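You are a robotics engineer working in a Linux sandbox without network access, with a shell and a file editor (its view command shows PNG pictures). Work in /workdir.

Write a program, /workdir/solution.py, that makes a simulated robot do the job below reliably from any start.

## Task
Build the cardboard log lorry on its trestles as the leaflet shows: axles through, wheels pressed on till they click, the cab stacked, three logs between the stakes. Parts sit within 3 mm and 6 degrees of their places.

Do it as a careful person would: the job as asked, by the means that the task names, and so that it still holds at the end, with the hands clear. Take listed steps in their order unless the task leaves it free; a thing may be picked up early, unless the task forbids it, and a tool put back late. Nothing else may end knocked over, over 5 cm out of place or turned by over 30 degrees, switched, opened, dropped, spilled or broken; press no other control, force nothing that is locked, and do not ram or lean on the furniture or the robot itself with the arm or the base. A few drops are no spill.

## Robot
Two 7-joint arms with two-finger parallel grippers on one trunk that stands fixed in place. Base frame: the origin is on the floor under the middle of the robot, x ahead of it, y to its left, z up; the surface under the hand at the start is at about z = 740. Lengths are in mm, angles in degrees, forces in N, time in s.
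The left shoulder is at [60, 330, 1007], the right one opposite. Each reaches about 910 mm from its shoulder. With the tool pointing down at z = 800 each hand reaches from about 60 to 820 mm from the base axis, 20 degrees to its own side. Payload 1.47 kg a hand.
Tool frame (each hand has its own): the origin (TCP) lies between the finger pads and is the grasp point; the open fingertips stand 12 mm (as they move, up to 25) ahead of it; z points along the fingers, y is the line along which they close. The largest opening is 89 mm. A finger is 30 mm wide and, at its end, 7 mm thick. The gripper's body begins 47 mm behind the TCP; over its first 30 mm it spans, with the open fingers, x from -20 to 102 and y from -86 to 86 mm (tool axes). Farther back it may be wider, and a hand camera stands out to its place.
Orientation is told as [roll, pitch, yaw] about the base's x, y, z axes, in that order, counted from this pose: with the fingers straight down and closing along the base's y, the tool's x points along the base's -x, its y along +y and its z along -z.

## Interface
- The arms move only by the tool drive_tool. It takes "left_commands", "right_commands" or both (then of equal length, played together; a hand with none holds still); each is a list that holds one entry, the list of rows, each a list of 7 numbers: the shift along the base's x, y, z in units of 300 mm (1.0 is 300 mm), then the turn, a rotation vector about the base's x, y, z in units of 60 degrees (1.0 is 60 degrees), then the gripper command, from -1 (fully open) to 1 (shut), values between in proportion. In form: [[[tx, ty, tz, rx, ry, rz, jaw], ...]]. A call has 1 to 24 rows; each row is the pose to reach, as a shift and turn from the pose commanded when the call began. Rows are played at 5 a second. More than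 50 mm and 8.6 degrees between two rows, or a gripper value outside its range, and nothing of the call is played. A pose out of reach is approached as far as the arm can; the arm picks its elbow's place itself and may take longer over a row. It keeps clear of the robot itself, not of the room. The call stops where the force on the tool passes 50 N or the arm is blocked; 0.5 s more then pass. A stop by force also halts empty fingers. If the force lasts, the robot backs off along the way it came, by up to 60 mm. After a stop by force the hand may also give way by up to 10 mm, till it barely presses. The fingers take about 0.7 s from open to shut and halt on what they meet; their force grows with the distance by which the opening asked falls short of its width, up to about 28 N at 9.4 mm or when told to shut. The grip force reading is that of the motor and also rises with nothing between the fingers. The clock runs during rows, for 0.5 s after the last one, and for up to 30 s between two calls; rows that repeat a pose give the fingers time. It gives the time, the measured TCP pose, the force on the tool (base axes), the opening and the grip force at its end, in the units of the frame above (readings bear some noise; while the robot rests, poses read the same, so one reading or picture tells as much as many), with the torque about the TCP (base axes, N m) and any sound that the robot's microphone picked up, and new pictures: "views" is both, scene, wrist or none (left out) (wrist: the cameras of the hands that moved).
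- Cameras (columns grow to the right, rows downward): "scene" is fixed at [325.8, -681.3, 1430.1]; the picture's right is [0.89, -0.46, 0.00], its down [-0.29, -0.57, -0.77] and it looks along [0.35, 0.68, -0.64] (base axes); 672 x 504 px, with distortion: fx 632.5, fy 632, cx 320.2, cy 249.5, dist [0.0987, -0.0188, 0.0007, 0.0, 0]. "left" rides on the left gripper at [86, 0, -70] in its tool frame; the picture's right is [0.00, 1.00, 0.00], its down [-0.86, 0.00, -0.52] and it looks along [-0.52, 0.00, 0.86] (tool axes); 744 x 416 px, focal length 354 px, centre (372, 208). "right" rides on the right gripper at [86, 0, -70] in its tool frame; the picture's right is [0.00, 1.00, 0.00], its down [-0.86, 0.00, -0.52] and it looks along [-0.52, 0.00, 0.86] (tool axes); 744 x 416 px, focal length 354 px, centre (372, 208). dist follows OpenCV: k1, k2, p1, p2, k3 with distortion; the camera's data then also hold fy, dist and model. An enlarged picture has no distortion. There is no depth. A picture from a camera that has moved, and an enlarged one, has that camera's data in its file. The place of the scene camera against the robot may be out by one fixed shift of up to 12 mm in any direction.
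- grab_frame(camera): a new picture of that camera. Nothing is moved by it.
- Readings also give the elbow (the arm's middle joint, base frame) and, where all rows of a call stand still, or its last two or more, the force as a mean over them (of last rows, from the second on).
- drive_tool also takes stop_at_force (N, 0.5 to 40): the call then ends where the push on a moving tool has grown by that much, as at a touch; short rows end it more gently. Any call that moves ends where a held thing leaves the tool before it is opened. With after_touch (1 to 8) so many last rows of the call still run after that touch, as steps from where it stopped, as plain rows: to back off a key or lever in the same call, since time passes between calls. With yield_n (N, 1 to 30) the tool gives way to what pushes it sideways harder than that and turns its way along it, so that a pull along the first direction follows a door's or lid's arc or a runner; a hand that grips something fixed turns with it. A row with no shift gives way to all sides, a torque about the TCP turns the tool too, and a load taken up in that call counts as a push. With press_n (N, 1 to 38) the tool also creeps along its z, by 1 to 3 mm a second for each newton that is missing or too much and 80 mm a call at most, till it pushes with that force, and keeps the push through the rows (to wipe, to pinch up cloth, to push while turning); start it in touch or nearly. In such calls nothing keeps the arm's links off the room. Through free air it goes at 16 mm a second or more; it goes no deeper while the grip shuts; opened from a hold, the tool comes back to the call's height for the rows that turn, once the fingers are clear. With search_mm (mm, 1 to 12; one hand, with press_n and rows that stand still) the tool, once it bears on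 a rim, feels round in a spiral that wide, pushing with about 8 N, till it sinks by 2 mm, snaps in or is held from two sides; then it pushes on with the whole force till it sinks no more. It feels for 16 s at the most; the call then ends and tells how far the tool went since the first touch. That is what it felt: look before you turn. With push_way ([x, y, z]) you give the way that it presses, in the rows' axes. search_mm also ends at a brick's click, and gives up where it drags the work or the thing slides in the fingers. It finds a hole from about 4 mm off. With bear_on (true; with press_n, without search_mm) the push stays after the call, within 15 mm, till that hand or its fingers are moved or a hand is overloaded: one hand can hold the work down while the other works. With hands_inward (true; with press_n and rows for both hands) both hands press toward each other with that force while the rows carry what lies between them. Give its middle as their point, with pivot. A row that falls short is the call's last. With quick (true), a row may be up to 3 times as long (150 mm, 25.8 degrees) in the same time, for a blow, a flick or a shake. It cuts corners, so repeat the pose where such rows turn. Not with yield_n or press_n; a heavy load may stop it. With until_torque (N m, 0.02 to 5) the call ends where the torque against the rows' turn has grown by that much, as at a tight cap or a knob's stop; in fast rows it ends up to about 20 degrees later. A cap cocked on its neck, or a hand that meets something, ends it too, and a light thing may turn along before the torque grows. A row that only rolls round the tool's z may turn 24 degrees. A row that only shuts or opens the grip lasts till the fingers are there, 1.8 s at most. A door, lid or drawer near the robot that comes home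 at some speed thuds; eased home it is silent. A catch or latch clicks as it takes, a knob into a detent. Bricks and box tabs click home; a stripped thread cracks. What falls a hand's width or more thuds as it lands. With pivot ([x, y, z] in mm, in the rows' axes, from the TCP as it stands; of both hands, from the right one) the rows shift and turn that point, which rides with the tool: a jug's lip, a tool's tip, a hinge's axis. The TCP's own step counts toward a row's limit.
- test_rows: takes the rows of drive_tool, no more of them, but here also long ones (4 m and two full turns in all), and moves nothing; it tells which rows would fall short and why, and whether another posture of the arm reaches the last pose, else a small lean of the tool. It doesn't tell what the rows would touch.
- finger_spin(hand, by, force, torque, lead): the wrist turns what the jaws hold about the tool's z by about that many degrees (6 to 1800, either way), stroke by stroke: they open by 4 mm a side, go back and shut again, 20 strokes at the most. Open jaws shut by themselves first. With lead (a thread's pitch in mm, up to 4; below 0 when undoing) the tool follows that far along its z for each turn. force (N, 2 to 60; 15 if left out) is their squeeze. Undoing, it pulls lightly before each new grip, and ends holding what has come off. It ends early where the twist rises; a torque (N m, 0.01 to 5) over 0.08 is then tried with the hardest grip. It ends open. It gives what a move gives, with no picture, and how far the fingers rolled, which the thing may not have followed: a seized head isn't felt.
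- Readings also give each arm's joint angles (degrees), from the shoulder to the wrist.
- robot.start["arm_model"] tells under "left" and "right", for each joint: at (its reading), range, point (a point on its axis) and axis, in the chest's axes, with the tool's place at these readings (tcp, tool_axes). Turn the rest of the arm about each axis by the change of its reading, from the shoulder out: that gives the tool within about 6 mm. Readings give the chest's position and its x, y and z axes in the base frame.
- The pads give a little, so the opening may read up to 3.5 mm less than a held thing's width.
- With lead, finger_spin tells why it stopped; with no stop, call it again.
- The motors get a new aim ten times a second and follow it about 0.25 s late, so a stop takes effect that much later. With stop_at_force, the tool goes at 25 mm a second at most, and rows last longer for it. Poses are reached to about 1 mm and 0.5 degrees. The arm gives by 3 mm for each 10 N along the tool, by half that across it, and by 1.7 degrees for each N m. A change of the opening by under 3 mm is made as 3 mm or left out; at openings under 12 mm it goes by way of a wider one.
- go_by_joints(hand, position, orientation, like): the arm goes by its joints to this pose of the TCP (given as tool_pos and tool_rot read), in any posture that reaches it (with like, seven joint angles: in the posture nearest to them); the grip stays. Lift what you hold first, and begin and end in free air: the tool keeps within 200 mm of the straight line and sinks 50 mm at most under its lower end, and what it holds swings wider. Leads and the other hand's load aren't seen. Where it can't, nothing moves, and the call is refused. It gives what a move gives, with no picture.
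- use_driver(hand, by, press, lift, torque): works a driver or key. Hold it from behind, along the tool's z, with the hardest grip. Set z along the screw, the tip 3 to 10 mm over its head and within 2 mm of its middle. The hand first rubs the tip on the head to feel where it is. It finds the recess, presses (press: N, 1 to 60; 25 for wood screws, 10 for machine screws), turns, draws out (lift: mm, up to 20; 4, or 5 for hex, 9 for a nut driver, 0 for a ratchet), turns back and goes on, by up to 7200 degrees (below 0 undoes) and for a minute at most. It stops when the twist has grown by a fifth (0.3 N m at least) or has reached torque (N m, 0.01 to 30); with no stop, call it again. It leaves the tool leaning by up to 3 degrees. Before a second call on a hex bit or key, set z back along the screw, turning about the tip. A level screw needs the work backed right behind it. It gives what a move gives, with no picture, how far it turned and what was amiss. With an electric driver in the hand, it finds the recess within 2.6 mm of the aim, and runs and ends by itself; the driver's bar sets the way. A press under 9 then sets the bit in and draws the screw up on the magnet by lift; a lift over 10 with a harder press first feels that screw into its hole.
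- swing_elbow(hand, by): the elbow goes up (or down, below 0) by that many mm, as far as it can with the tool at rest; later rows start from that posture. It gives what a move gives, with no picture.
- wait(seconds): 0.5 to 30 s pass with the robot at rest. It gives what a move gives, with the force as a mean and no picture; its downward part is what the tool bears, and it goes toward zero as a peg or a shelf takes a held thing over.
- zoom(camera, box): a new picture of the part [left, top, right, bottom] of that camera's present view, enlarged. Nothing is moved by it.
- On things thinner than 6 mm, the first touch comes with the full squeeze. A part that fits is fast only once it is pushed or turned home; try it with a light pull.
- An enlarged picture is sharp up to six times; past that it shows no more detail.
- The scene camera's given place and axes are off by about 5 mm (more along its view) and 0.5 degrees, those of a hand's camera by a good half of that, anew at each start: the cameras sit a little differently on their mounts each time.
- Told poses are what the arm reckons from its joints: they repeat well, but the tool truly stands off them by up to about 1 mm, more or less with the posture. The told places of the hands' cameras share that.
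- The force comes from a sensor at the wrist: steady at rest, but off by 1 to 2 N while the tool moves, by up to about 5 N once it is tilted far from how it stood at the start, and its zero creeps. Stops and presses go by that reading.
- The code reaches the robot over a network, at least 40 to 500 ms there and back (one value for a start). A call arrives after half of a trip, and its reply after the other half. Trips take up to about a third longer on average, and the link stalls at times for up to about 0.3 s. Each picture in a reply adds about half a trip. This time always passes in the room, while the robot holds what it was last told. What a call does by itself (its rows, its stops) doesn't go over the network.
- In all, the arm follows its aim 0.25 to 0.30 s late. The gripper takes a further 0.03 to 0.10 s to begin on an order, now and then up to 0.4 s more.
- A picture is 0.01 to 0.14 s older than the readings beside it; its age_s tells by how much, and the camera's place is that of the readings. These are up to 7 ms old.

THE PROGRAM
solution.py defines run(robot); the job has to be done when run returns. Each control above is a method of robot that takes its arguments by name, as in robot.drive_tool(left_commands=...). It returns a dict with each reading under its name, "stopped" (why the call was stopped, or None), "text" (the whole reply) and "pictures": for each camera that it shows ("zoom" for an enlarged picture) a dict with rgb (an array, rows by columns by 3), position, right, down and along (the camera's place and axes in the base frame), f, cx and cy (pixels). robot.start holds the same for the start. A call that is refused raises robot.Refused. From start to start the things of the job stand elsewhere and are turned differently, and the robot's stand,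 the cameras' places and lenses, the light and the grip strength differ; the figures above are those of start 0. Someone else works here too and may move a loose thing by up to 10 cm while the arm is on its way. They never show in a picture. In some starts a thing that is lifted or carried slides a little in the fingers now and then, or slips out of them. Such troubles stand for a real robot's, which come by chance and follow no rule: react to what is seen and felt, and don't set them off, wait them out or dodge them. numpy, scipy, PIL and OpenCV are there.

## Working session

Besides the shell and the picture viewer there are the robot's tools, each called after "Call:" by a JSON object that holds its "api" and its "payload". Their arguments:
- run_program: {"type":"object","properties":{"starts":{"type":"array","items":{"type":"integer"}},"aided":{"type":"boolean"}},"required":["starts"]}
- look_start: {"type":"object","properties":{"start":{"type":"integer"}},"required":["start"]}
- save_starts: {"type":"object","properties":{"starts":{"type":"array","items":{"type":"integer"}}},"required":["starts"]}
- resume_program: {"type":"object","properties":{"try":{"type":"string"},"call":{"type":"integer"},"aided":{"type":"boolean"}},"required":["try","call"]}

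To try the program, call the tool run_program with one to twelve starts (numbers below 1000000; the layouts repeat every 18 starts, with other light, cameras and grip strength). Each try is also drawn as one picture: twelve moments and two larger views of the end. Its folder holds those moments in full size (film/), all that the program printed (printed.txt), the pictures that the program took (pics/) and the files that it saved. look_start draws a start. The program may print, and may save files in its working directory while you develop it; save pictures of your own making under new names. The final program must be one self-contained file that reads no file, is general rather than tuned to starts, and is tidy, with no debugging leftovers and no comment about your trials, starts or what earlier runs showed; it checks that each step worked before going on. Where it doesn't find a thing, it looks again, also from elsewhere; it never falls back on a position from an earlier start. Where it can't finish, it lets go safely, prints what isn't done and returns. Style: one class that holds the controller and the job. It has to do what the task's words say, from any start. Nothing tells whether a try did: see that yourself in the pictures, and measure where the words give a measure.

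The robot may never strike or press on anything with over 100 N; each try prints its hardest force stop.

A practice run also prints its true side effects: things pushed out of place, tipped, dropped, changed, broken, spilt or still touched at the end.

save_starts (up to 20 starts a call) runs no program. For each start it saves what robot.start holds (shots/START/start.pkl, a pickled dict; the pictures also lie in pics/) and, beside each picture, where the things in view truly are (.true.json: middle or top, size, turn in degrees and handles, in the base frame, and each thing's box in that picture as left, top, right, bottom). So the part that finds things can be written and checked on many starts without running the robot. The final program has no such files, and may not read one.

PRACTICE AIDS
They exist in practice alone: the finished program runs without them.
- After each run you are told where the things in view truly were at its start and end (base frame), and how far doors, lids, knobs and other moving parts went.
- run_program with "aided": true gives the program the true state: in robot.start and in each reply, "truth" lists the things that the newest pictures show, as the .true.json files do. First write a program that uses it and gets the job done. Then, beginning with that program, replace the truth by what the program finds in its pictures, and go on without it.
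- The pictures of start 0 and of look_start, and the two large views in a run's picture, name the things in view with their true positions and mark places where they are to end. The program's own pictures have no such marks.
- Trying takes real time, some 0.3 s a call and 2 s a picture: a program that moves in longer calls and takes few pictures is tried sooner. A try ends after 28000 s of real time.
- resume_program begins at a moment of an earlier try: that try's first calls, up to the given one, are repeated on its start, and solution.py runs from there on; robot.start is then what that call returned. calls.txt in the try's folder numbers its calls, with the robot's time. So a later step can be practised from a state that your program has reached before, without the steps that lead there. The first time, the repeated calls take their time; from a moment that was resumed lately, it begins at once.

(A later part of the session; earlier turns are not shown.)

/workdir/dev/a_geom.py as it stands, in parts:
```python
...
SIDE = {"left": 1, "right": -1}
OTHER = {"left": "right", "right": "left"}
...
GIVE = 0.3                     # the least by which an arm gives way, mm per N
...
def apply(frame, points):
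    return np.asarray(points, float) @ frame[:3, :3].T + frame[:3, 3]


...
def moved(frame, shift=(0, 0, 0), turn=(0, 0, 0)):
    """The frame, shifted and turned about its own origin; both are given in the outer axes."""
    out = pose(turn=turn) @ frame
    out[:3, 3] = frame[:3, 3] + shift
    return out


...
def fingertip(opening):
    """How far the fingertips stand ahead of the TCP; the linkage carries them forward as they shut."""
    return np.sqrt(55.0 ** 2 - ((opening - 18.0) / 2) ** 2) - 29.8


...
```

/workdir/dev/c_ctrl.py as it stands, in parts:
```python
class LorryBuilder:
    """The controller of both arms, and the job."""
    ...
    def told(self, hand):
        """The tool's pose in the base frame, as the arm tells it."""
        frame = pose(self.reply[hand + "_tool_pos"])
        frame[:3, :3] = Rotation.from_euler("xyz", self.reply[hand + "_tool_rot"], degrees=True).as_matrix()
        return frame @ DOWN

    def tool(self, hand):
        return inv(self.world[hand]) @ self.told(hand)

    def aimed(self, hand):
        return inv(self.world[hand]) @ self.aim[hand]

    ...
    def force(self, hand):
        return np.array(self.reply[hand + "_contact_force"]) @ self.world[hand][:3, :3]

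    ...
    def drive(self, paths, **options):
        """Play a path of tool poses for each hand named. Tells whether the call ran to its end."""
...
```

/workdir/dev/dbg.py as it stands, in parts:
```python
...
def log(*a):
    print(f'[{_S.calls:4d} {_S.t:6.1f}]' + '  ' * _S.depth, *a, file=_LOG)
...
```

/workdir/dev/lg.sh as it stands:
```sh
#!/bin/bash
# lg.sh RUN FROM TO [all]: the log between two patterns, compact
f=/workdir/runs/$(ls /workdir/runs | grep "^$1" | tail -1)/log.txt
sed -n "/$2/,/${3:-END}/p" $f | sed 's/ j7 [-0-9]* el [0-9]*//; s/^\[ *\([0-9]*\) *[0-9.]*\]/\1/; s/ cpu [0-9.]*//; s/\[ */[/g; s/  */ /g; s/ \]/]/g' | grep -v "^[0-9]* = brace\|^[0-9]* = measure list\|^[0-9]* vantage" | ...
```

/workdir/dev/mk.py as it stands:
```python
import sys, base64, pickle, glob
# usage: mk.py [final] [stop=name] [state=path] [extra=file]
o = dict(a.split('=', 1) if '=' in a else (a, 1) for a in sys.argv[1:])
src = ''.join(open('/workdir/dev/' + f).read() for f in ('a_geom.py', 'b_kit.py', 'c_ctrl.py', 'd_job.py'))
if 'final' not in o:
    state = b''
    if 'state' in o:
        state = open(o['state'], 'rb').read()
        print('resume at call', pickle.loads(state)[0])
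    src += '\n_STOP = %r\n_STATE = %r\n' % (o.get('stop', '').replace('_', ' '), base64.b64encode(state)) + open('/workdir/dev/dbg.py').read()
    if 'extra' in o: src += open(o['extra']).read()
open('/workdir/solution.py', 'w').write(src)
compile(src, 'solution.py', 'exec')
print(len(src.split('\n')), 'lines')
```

```bash
cd /workdir/dev; W=330 ./lg.sh 013_start18 "press_wheel right front" "^. 136" all | grep -v brace | cut -c1-105,106-330 | awk 'NR>6' | sed 's/ w 0.0 g [0-9.]*//'; echo; W=330 ./lg.sh 013_start18 "^. 18[6]" "^. 193" all | sed 's/ w 0.0 g [0-9.]*//'; grep -a "locate" ../runs/013_start18/log.txt | head -12 | cut -c1-110
```

```text
118 >R2 [-37.22 -77.36 33.83] y-90 l35 err [0.9 0.49 -0.14] F [0.9 -0.3 -0.29] 
119 >L2 [-36.65 78.03 35.11] y90 l35 err [0.08 0.65 0.75] F [0.1 0.2 0.2] 
119 >R2 [-37.84 -75.06 33.92] y-90 l35 err [0.6 0.78 -0.23] F [1. 0.4 -0.6] 
120 >L2 [-36.65 78.03 35.11] y90 l35 err [0.18 0.65 0.78] F [0.2 0.2 0.3] 
120 >R2 [-37.55 -73.16 34.02] y-90 l35 err [0.74 0.69 -0.16] F [0.9 0.2 -0.9] 
121 >L2 [-36.65 78.03 35.11] y90 l35 err [0.25 0.65 0.75] F [0.1 0.1 0.2] 
121 >R2 [-37.75 -72.76 34.02] y-90 l35 err [0.58 -0.92 -0.04] F [1.71 -1.59 -0.59] 
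122 >L2 [-36.75 78.03 35.21] y90 l35 err [0.25 0.65 0.85] F [0.3 0.1 0.2] 
122 >R2 [-37.55 -72.06 33.92] y-90 l35 err [0.5 -2.21 -0.11] F [-0.78 -4.7 0.] 
123 >L2 [-36.74 76.83 34.31] y90 l34 err [0.24 2.45 0.03] F [-0.91 4.2 1.] 
123 >R2 [-37.75 -71.56 33.72] y-90 l35 err [0.82 -4.72 -0.57] F [-1.06 -8.71 -0.1] 
124 >L2 [-36.94 76.83 34.71] y90 l34 err [0.4 4.62 -0.39] F [0.28 6.3 0.3] 
124 >R2 [-37.75 -71.36 33.62] y-91 l35 err [1.31 -8.35 -1.11] F [-1.04 -13. 0.41] 
125 >L2 [-35.95 77.33 34.81] y90 l34 err [1.37 7.33 -0.68] F [-0.32 9.4 0.19] 
125 >R2 [-37.65 -70.86 33.62] y-91 l35 err [1.95 -11.65 -1.85] F [-2.12 -18.11 0.51] 
126 >L2 [-36.25 77.53 34.81] y90 l34 err [1.92 10.11 -1.03] F [-0.03 12.2 0.29] 
126 >R2 [-37.66 -69.96 33.52] y-91 l35 err [2.9 -14.16 -2.78] F [-3. -22.11 0.11] 
127 >L2 [-35.95 78.03 35.31] y91 l34 err [2.84 13.34 -0.93] F [-0.44 16. 0.49] 
127 >R2 [-37.66 -69.46 33.82] y-91 l34 err [4.14 -16.93 -3.33] F [-1.18 -25.31 0.22] 
128 >L2 [-36.25 78.43 35.11] y91 l33 err [3.56 16.87 -1.34] F [0.15 19.7 0.39] 
128 >R2 [-37.76 -68.96 33.92] y-91 l34 err [4.86 -19.3 -3.97] F [-1.56 -29.11 -0.37] 
129 >L2 [-36.25 78.43 35.11] y91 l33 err [4.29 20.31 -1.72] F [-0.06 23.2 0.49] 
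129 >R2 [-37.57 -68.76 34.22] y-92 l34 err [5.94 -21.66 -4.23] F [-0.84 -31.01 -1.87] 
130 >L2 [-36.15 78.83 35.41] y91 l33 err [5.29 24.18 -1.89] F [-0.06 26.8 0.28] 
130 >R2 [-37.37 -68.36 34.22] y-92 l34 err [7. -23.79 -4.2] F [-1.33 -35.71 0.44] 
131 >L2 [-36.45 78.33 35.31] y92 l33 err [6.03 27.48 -2.28] F [-0.18 31.6 0.58] 
131 >R2 [-36.97 -68.85 34.72] y-92 l34 err [8.61 -26.49 -4.39] F [0.78 -36.3 -1.05] 
132 >L2 [-36.95 77.83 35.41] y92 l32 err [6.5 30.46 -2.69] F [-0.58 35.1 0.38] 
132 >R2 [-36.67 -69.05 34.62] y-92 l34 err [9.89 -29.21 -4.45] F [0.58 -38.9 1.65] 
133 >L2 [-36.85 77.33 35.31] y92 l32 err [7.41 33.13 -3.26] F [-0.59 38.1 0.18] 
133 >R2 [-36.46 -69.45 34.12] y-92 l33 err [11.4 -32.43 -5.79] F [1.68 -38.49 0.95] 
134 >L2 [-37.05 77.33 35.01] y92 l32 err [8.13 35.99 -4.09] F [-0.4 40.8 -0.03] 
134 >R2 [-36.46 -69.45 34.02] y-93 l33 err [12.55 -35.58 -6.93] F [0.87 -40.99 4.65] 
135 >L2 [-38.55 77.53 35.71] y92 l32 err [7.44 39.06 -4.11] F [-0. 1.2 0.3] stopped in row 2 (right hand): the arm was blocked; the commanded pose is now the measured one stops so far: 1 stopped in row 2 (right hand): the arm was blocked; the commanded pose is now the measured one
135 >R2 [-36.56 -70.35 33.62] y-93 l33 err [13.91 -39.6 -9.59] F [1.11 -1.4 -0.39] stopped in row 2 (right hand): the arm was blocked; the commanded pose is now the measured one stops so far: 1 stopped in row 2 (right hand): the arm was blocked; the commanded pose is now the measured one
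136 >L11 [-36.3 96.65 58.5] y90 l35 err [0.28 -0.73 0.07] F [0.7 0.1 0.1] stops so far: 1

186 >L2 [86.52 76.13 34.42] y91 l35 err [1.25 4.6 -0.1] F [-0.12 5.4 0.99] stops so far: 1
186 >R2 [88.77 -72.17 34.36] y-89 l35 err [1.54 -3.27 -0.42] F [0.94 -4.59 -0.48] stops so far: 1
187 >L2 [86.52 76.03 34.52] y91 l34 err [1.74 7.67 -0.24] F [-0.23 7.8 0.89] stops so far: 1
187 >R2 [88.97 -72.17 34.66] y-89 l35 err [2.37 -6.09 -0.39] F [0.57 -8.1 -0.68] stops so far: 1
188 >L2 [86.42 75.93 34.92] y91 l34 err [2.18 10.7 -0.03] F [-0.74 10.9 1.08] stops so far: 1
188 >R2 [89.07 -72.07 34.66] y-89 l35 err [3.39 -8.85 -0.46] F [0.29 -12. -0.07] stops so far: 1
189 >L2 [86.42 75.83 34.72] y92 l34 err [2.89 13.69 -0.27] F [-1.45 13.4 1.68] stops so far: 1
189 >R2 [88.97 -71.97 34.56] y-90 l34 err [4.42 -11.66 -0.84] F [-0.19 -14.7 0.33] stops so far: 1
190 >L2 [86.32 75.73 34.92] y92 l34 err [3.73 16.63 -0.45] F [-0.75 15.7 0.68] stops so far: 1
190 >R2 [88.97 -71.87 34.86] y-90 l34 err [5.66 -14.51 -1.08] F [0.14 -17.9 0.14] stops so far: 1
191 >L2 [86.32 75.53 35.12] y92 l34 err [4.41 19.45 -0.29] F [-1.87 19. 2.27] stops so far: 1
191 >R2 [88.77 -71.97 34.86] y-90 l34 err [6.72 -17.59 -1.42] F [1.36 -20.29 -0.25] stops so far: 1
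192 >L2 [86.71 77.83 36.21] y92 l33 err [5.87 24.63 0.44] F [1.1 0.8 -0.4] stopped in row 2 (left hand): the force on the tool passed its limit at 122 N (the readings are from after the stop); the commanded pose is now the measured one heard: snap stops so far: 2, the hardest at 122 N stopped in row 2 (left hand): t
192 >R2 [88.76 -70.57 35.06] y-90 l33 err [7.56 -19.31 -1.51] F [1.09 1.51 -1.1] stopped in row 2 (left hand): the force on the tool passed its limit at 122 N (the readings are from after the stop); the commanded pose is now the measured one heard: snap stops so far: 2, the hardest at 122 N stopped in row 2 (left ha
193 >L11 [83.64 93.85 56.49] y91 l35 err [-1.34 -1.1 -2.08] F [0.5 0. 0.1] stops so far: 2, the hardest at 122 N
[   3    5.1]   locate left True [-1.22  6.79 -5.24] [-0.03 -0.36 -0.04]
[   5    8.6]   locate left True [-0.74  2.75 -0.89] [0.24 0.14 0.07]
[  12   27.1]   locate right True [-6.66  5.2   7.29] [-0.06 -0.07  0.45]
[  14   30.6]   locate right True [0.27 1.76 0.85] [0.13 0.22 0.26]
[  16   35.1]   locate right True [-1.1  -1.48  1.07] [ 0.19 -0.41 -0.03]
[  20   72.3]     locate right True [ 0.91 -1.13 -0.4 ] [ 0.27 -0.31 -0.25]
[  68  155.0]     locate right True [ 0.25 -0.4   1.83] [-0.42 -0.06 -0.06]
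[  86  187.0]   locate right True [ 0.16 -0.32 -1.91] [0.3  0.55 0.13]
[  98  219.6]     locate right True [-2.37  1.02  0.28] [-0.14 -0.42 -0.18]
[  99  219.6]     locate left True [1.12 1.52 0.51] [-0.03 -0.    0.02]
[ 137  278.1]   locate right True [-0.59 -2.53  0.37] [0.1  0.09 0.17]
[ 140  281.6]   locate right True [-1.44 -1.14 -0.81] [-0.2  -0.14 -0.08]
```

View /workdir/runs/013_start18/film.png

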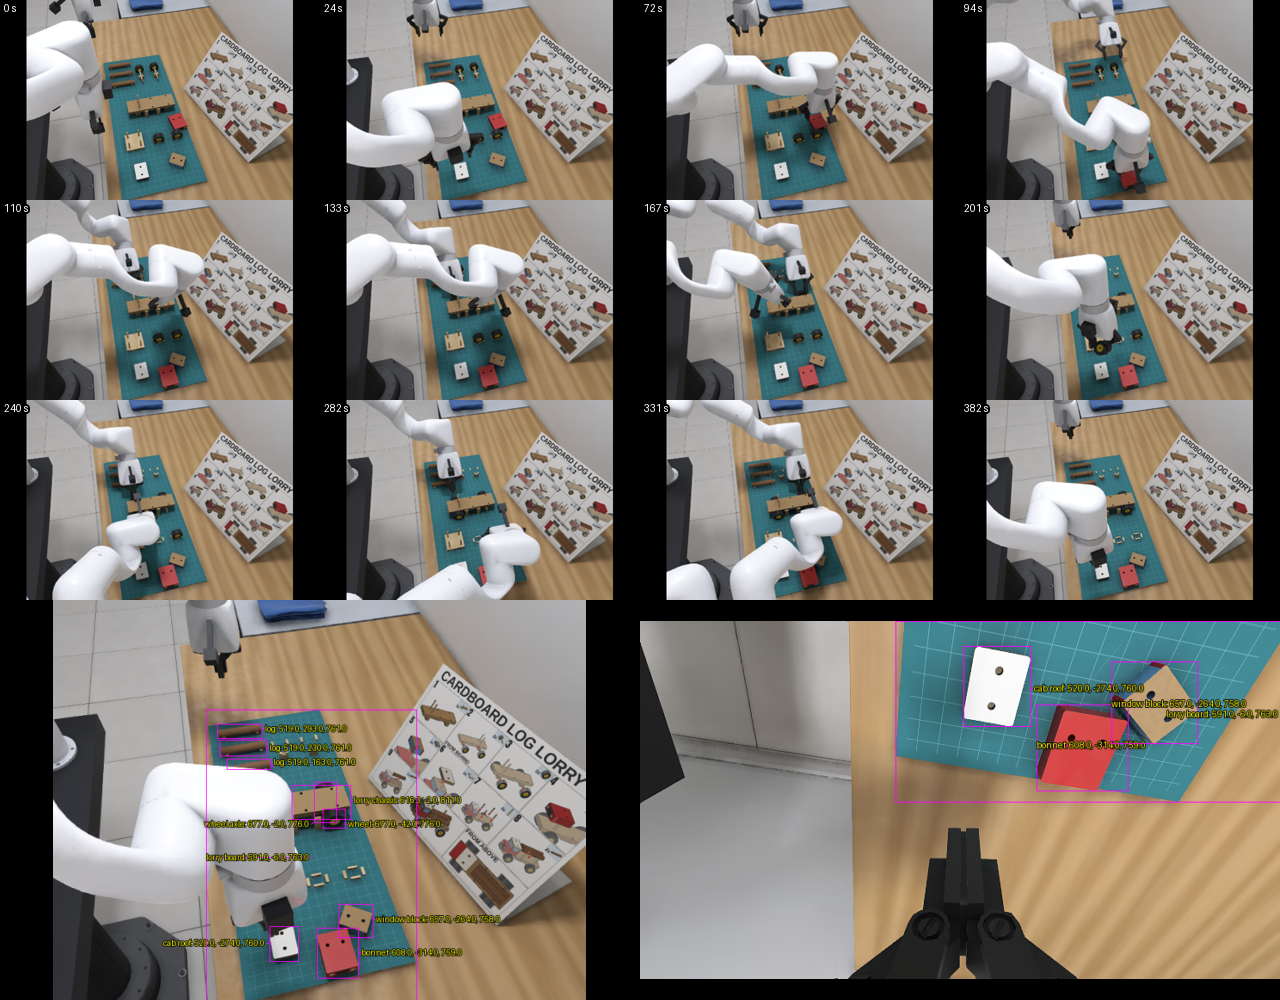

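```bash
cd /workdir/runs/013_start18; grep -a "chassis at" log.txt | cut -c1-120 | sed -n '3,12p'; python - <<'EOF'
import cv2, numpy as np
r=lambda f: cv2.imread(f)
cv2.imwrite('/tmp/m.jpg', np.vstack([np.hstack([r('f016_chassis.jpg'),r('f017_wheel.jpg')]), r('f020_chassis.jpg'), np.hstack([r('f022_chassis.jpg'),r('f023_wheel.jpg')])]))
EOF
```

```text
[  69  155.0]     fit#9 chassis at [25.09  0.07  0.04] d [ 0.03 -0.41  0.07] r [ 0.03 -0.09  0.01] q 0.94 n 260
[  82  179.3]   fit#10 chassis at [25.25  0.18 -0.01] d [ 0.16  0.11 -0.05] r [-0.05 -0.15 -1.06] q 0.98 n 95
[ 100  219.6]     fit#14 chassis at [25.2  -0.22 -0.14] d [-0.05 -0.4  -0.13] r [-0.04  0.18 -0.02] q 0.99 n 150
[ 137  278.1]   fit#16 chassis at [24.99 -0.06  0.03] d [-0.21  0.16  0.17] r [-0.07 -0.01  1.17] q 1.00 n 109
[ 152  299.3]     fit#20 chassis at [25.16  0.06 -0.19] d [ 0.17  0.13 -0.22] r [-0.02 -0.15 -0.12] q 0.87 n 359
[ 194  375.1]   fit#22 chassis at [25.55  0.29 -0.17] d [0.39 0.22 0.02] r [ 0.01 -0.01 -0.4 ] q 0.28 n 31
```

View /tmp/m.jpg

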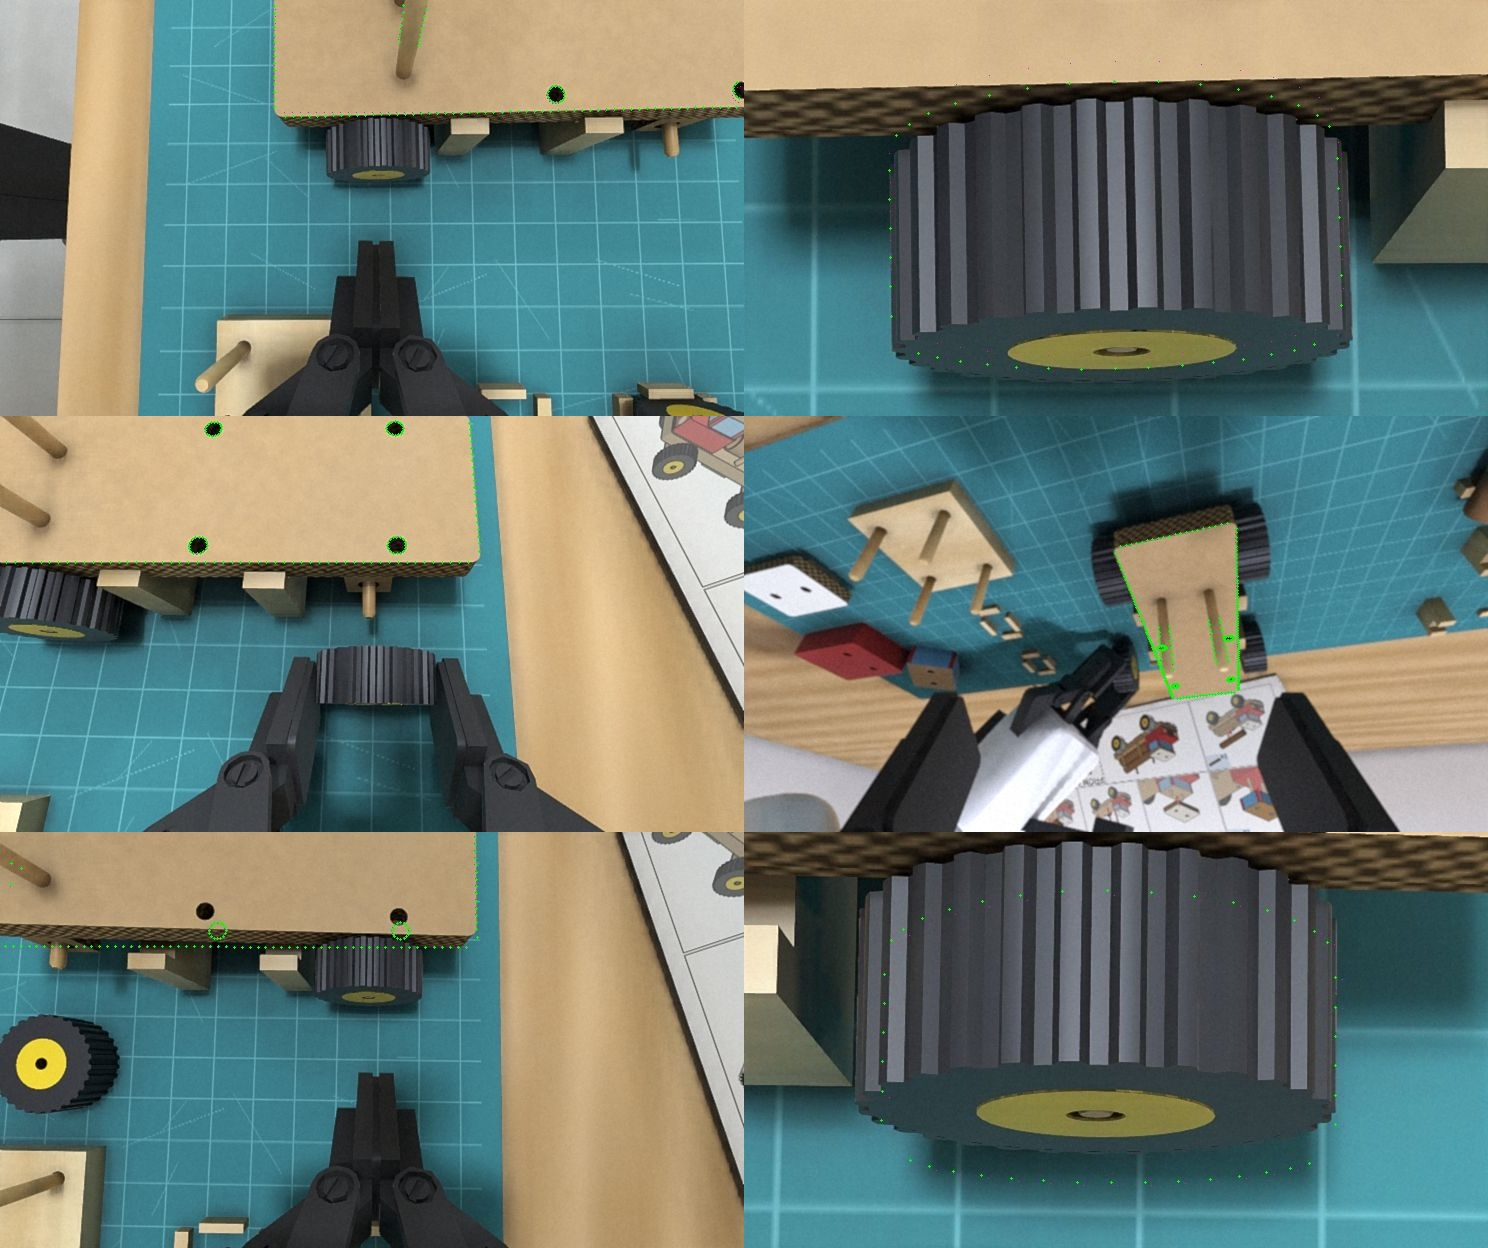

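```bash
cd /workdir/dev; cat > x2.py <<'EOF'
def _press(self, step=3.0):
    axis, hand, helper = Y, "right", "left"
    edge = 15 * X + fingertip(0) * Z
    inward, across = {hand: axis, helper: -axis}, np.eye(3) - np.outer(axis, axis)
    rest, start = ({each: read(each) for each in SIDE} for read in (self.force, self.aimed))
    hubs = {each: apply(self.tool(each), edge) for each in SIDE}
    clicks = self.clicks
    for _ in range(30):
        F = {each: self.force(each) - rest[each] for each in SIDE}
        push = {each: -F[each] @ inward[each] for each in SIDE}
        steps = {each: across @ (0.7 * (hubs[each] - apply(self.tool(each), edge)) + GIVE * F[each]) for each in SIDE}
        for each in SIDE:
            other = OTHER[each]
            steps[each] += inward[each] * ((step if min(push.values()) > 1.5 else 1.5 * (push[each] < 1.5)) + 0.5 * (push[other] - push[each]))
        going = self.drive({each: [moved(self.aimed(each), share * steps[each]) for share in (0.5, 1)] for each in SIDE})
        if self.clicks > clicks or max(push.values()) > 38 or not going: break
    self.drive({each: [moved(start[each], share * (self.aimed(each) - start[each])[:3, 3]) for share in np.linspace(1, 0, 7)]
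                + [moved(start[each], -k * inward[each]) for k in (3, 8, 14)] for each in SIDE})
def _build(self):
    for h in SIDE: self.aim[h] = self.told(h)
    self.clicks = 0
    self.drive({h: [moved(self.aimed(h), 1.5 * SIDE[h] * Y)] for h in SIDE})
    _press(self)
    self.drive({h: [moved(self.aimed(h), s) for s in (20 * Z + 8 * SIDE[h] * Y, 40 * Z + 10 * SIDE[h] * Y - 40 * X, 40 * Z + 10 * SIDE[h] * Y - 80 * X, 40 * Z + 10 * SIDE[h] * Y - 124 * X, 20 * Z + 5 * SIDE[h] * Y - 124 * X, -124 * X, -124 * X - 6 * SIDE[h] * Y, -124 * X - 11 * SIDE[h] * Y)] for h in SIDE})
    _press(self)
LorryBuilder.build = _build
EOF
cat > pl.sh <<'EOF'
#!/bin/bash
# compact two-hand press log
f=/workdir/runs/$(ls /workdir/runs | grep "^$1" | tail -1)/log.txt
grep -a ">[LR]2 .* w 0.0\|stopped" $f | sed 's/^\[ *\([0-9]*\) *[0-9.]*\]/\1/; s/\[ */[/g; s/  */ /g; s/ \]/]/g; s/ y-*[0-9]* l[0-9]* err \[[^]]*\]//; s/ w 0.0 g [0-9.]* j7 [-0-9]* el [0-9]*//; s/(the read.*measured one//' | cut -c1-150 | paste - - | awk -v n=${2:-1} 'NR%n==0 || /heard|stopped/'
EOF
chmod +x pl.sh; python mk.py state=../runs/013_start18/state_rear_wheel.pkl extra=x2.py
```

```text
resume at call 138
1587 lines
```

Call:
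{"api": "resume_program", "payload": {"try": "013_start18", "call": 181}}

```text
start 18: the program ran to its end; ended at 404 s after 32 calls; force stops 0; side effects: none; picture: runs/014_start18/film.png
truly, at the start (base frame, mm): wheel axle middle [609.0, 197.0, 770.0], turned -94.0 degrees; wheel axle middle [684.0, 197.0, 770.0], turned -94.0 degrees; bonnet middle [706.0, -105.0, 759.0], turned 8.0 degrees; window block middle [656.0, -265.0, 758.0], turned 147.0 degrees; cab roof middle [519.0, -275.0, 760.0], turned -90.0 degrees; stake middle [537.0, -130.0, 773.0], turned -90.0 degrees; stake middle [537.0, -174.0, 773.0], turned -90.0 degrees; stake middle [493.0, -130.0, 773.0], turned -90.0 degrees; stake middle [493.0, -174.0, 773.0], turned -90.0 degrees; log middle [517.0, 295.0, 761.0], turned -90.0 degrees; log middle [517.0, 230.0, 761.0], turned -90.0 degrees; log middle [517.0, 165.0, 761.0], turned -90.0 degrees; wheel middle [609.0, -164.0, 770.0], turned 160.0 degrees; wheel middle [684.0, -164.0, 770.0], turned 160.0 degrees; lorry chassis middle [614.0, -5.0, 803.0], turned -90.0 degrees; lorry board middle [589.0, -5.0, 763.0], turned -90.0 degrees
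truly, at the end (base frame, mm): wheel axle middle [677.0, -2.0, 771.0], turned 0.0 degrees; wheel axle middle [552.0, -3.0, 771.0], turned -180.0 degrees; bonnet middle [608.0, -311.0, 759.0], turned 1.0 degrees; window block middle [657.0, -262.0, 758.0], turned 147.0 degrees; cab roof middle [520.0, -272.0, 760.0], turned -90.0 degrees; stake middle [538.0, -127.0, 773.0], turned -90.0 degrees; stake middle [538.0, -171.0, 773.0], turned -90.0 degrees; stake middle [494.0, -127.0, 773.0], turned -90.0 degrees; stake middle [494.0, -171.0, 773.0], turned -90.0 degrees; log middle [518.0, 298.0, 761.0], turned -90.0 degrees; log middle [518.0, 233.0, 761.0], turned -90.0 degrees; log middle [518.0, 168.0, 761.0], turned -90.0 degrees; wheel middle [553.0, -42.0, 770.0], turned -180.0 degrees; wheel middle [677.0, -41.0, 771.0], turned -180.0 degrees; lorry board middle [590.0, -2.0, 763.0], turned -90.0 degrees; lorry chassis middle [615.0, -2.0, 803.0], turned -90.0 degrees
```

```bash
cd /workdir/dev; ./pl.sh 014
```

```text
141 >L2 [88.85 79.73 35.04] F [0.4 0. 0.3] stops so far: 1	141 >R2 [89.08 -78.16 35.76] F [1. 0.31 -0.8] stops so far: 1
142 >L2 [89.35 77.93 34.84] F [-0.1 -0.1 0.4] stops so far: 1	142 >R2 [88.37 -77.07 34.66] F [0.8 0.41 -0.3] stops so far: 1
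143 >L2 [89.26 76.53 34.94] F [-0. 0.5 0.3] stops so far: 1	143 >R2 [88.76 -76.07 35.86] F [1. 0.41 -0.5] stops so far: 1
144 >L2 [89.06 76.43 35.94] F [0.29 2.7 0.5] stops so far: 1	144 >R2 [88.45 -75.27 36.16] F [0.92 -1.79 -0.4] stops so far: 1
145 >L2 [89.06 76.73 34.84] F [0.09 5.6 0.4] stops so far: 1	145 >R2 [90.05 -74.26 35.77] F [0.74 -4.89 0.5] stops so far: 1
146 >L2 [89.86 76.63 34.84] F [-1.02 8. 1.09] stops so far: 1	146 >R2 [90.14 -74.05 35.77] F [0.96 -7.89 -0.] stops so far: 1
147 >L2 [90.06 76.73 35.44] F [-0.43 11.2 0.49] stops so far: 1	147 >R2 [90.04 -73.86 35.77] F [0.38 -10.7 0.7] stops so far: 1
148 >L2 [90.06 76.43 35.24] F [-1.03 14. 1.39] stops so far: 1	148 >R2 [89.24 -74.16 35.86] F [1.4 -13.19 -0.] stops so far: 1
149 >L2 [89.06 76.53 35.64] F [-0.24 16.6 0.69] stops so far: 1	149 >R2 [89.83 -73.06 36.27] F [1.32 -16.09 0.5] stops so far: 1
150 >L2 [89.36 76.33 35.34] F [-0.85 19.5 0.79] heard: snap stops so far: 1	150 >R2 [89.53 -72.66 36.06] F [1.54 -18.59 0.5] heard: snap stops so far: 1
153 >L2 [-34.86 82.73 34.71] F [0.1 0.1 -0.2] stops so far: 1	153 >R2 [-35.4 -81.83 35.4] F [0.8 0.41 -0.5] stops so far: 1
154 >L2 [-35.95 81.33 34.91] F [0.3 0.1 0.1] stops so far: 1	154 >R2 [-35.21 -79.83 35.4] F [0.8 0.21 -0.5] stops so far: 1
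155 >L2 [-35.05 80.03 34.81] F [0.4 0.2 0.5] stops so far: 1	155 >R2 [-34.92 -78.93 35.6] F [0.9 0.21 -0.6] stops so far: 1
156 >L2 [-35.35 78.53 34.71] F [0.2 0.1 0.2] stops so far: 1	156 >R2 [-34.54 -76.62 35.61] F [0.8 0.31 -0.5] stops so far: 1
157 >L2 [-35.94 76.33 34.71] F [0.2 0.4 0.1] stops so far: 1	157 >R2 [-34.25 -75.62 35.91] F [0.9 0.21 -0.6] stops so far: 1
158 >L2 [-34.84 76.63 34.71] F [-0.01 2.4 0.4] stops so far: 1	158 >R2 [-34.35 -74.72 34.61] F [1.22 -1.69 -0.5] stops so far: 1
159 >L2 [-35.04 76.73 34.61] F [-0.21 6.2 0.9] stops so far: 1	159 >R2 [-33.56 -74.02 35.41] F [1.15 -5.89 -0.3] stops so far: 1
160 >L2 [-34.54 76.83 34.81] F [-0.02 10.1 0.29] stops so far: 1	160 >R2 [-33.46 -73.51 35.11] F [0.97 -9.09 0.1] stops so far: 1
161 >L2 [-34.74 76.73 34.81] F [-0.13 12.9 0.49] stops so far: 1	161 >R2 [-33.26 -73.61 34.81] F [1.3 -12.89 0.1] stops so far: 1
162 >L2 [-34.94 76.93 34.31] F [-0.64 17.1 -0.01] stops so far: 1	162 >R2 [-32.76 -73.61 35.61] F [1.93 -16.89 0.1] stops so far: 1
163 >L2 [-35.24 76.93 34.51] F [-0.85 20.2 0.39] stops so far: 1	163 >R2 [-32.77 -73.51 36.11] F [2.05 -19.98 0.2] stops so far: 1
164 >L2 [-35.04 76.83 34.41] F [-0.66 23.7 0.08] stops so far: 1	164 >R2 [-33.06 -73.41 35.41] F [2.18 -23.18 0.5] stops so far: 1
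165 >L2 [-35.24 77.03 34.81] F [-1.07 28.3 -0.12] stops so far: 1	165 >R2 [-33.27 -73.11 35.41] F [1.61 -27.49 0.89] stops so far: 1
166 >L2 [-35.15 77.33 34.81] F [-1.27 31. -0.42] stops so far: 1	166 >R2 [-33.27 -72.61 36.41] F [2.54 -30.58 0.29] stops so far: 1
167 >L2 [-35.24 77.13 34.41] F [-1.08 34.3 -0.02] stops so far: 1	167 >R2 [-33.18 -72.31 36.31] F [2.87 -34.58 0.29] stops so far: 1
168 >L2 [-35.54 77.03 34.31] F [-1.49 38.7 -0.43] stops so far: 1	168 >R2 [-32.87 -72.71 36.11] F [2.69 -37.98 1.29] stops so far: 1
169 >L2 [-35.95 77.23 35.01] F [-1.7 40.9 -0.13] stops so far: 1	169 >R2 [-32.87 -72.71 35.31] F [2.2 -39.49 3.09] stops so far: 1
```

```bash
cd /workdir/dev; sed -e 's/0.5 \* (push\[other\] - push\[each\]))/0.5 * (push[other] - push[each] - 3.5 * SIDE[each] * (min(push.values()) > 4)))/' x2.py | grep -v "124 \* X" | sed '$d' | sed '$d' > x3.py; echo "LorryBuilder.build = _build" >> x3.py; tail -4 x3.py; python mk.py state=../runs/013_start18/state_rear_wheel.pkl extra=x3.py
```

```text
    self.clicks = 0
    self.drive({h: [moved(self.aimed(h), 1.5 * SIDE[h] * Y)] for h in SIDE})
    _press(self)
LorryBuilder.build = _build
resume at call 138
1585 lines
```

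Call:
{"api": "resume_program", "payload": {"try": "013_start18", "call": 181}}

```text
start 18: the program ran to its end; ended at 377 s after 14 calls; force stops 0; side effects: none; picture: runs/015_start18/film.png
truly, at the start (base frame, mm): wheel axle middle [609.0, 197.0, 770.0], turned -94.0 degrees; wheel axle middle [684.0, 197.0, 770.0], turned -94.0 degrees; bonnet middle [706.0, -105.0, 759.0], turned 8.0 degrees; window block middle [656.0, -265.0, 758.0], turned 147.0 degrees; cab roof middle [519.0, -275.0, 760.0], turned -90.0 degrees; stake middle [537.0, -130.0, 773.0], turned -90.0 degrees; stake middle [537.0, -174.0, 773.0], turned -90.0 degrees; stake middle [493.0, -130.0, 773.0], turned -90.0 degrees; stake middle [493.0, -174.0, 773.0], turned -90.0 degrees; log middle [517.0, 295.0, 761.0], turned -90.0 degrees; log middle [517.0, 230.0, 761.0], turned -90.0 degrees; log middle [517.0, 165.0, 761.0], turned -90.0 degrees; wheel middle [609.0, -164.0, 770.0], turned 160.0 degrees; wheel middle [684.0, -164.0, 770.0], turned 160.0 degrees; lorry chassis middle [614.0, -5.0, 803.0], turned -90.0 degrees; lorry board middle [589.0, -5.0, 763.0], turned -90.0 degrees
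truly, at the end (base frame, mm): wheel axle middle [676.0, -3.0, 771.0], turned 0.0 degrees; wheel axle middle [553.0, -2.0, 771.0], turned 180.0 degrees; bonnet middle [608.0, -311.0, 759.0], turned 1.0 degrees; window block middle [657.0, -262.0, 758.0], turned 147.0 degrees; cab roof middle [520.0, -272.0, 760.0], turned -90.0 degrees; stake middle [538.0, -127.0, 773.0], turned -90.0 degrees; stake middle [494.0, -127.0, 773.0], turned -90.0 degrees; log middle [518.0, 298.0, 761.0], turned -90.0 degrees; log middle [518.0, 233.0, 761.0], turned -90.0 degrees; log middle [518.0, 168.0, 761.0], turned -90.0 degrees; wheel middle [552.0, -42.0, 770.0], turned 180.0 degrees; wheel middle [676.0, -42.0, 771.0], turned 180.0 degrees; lorry chassis middle [615.0, -2.0, 803.0], turned -90.0 degrees; lorry board middle [590.0, -2.0, 763.0], turned -90.0 degrees; leaflet middle [945.0, -95.0, 873.0], turned -74.0 degrees
```

```bash
cd /workdir/dev; ./pl.sh 015 | tail -5
```

```text
147 >L2 [89.65 79.33 35.34] F [-0.33 11. 0.19] stops so far: 1	147 >R2 [90.02 -71.15 35.17] F [1.19 -11.19 -0.4] stops so far: 1
148 >L2 [88.85 80.03 35.44] F [-1.23 13.3 1.19] stops so far: 1	148 >R2 [90.22 -70.25 35.07] F [0.02 -15.9 0.09] stops so far: 1
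149 >L2 [88.85 79.83 35.64] F [-0.84 15.3 0.29] stops so far: 1	149 >R2 [90.02 -70.16 35.37] F [2.35 -18.58 -1.] stops so far: 1
150 >L2 [88.85 79.73 35.64] F [-2.45 18.7 2.39] stops so far: 1	150 >R2 [89.91 -69.96 35.57] F [1.58 -22.09 -1.21] stops so far: 1
151 >L2 [88.65 79.43 35.34] F [-2.25 21.2 1.29] heard: snap stops so far: 1	151 >R2 [90.41 -69.95 35.87] F [1.89 -24.69 -0.11] heard: snap stops so far: 1
```

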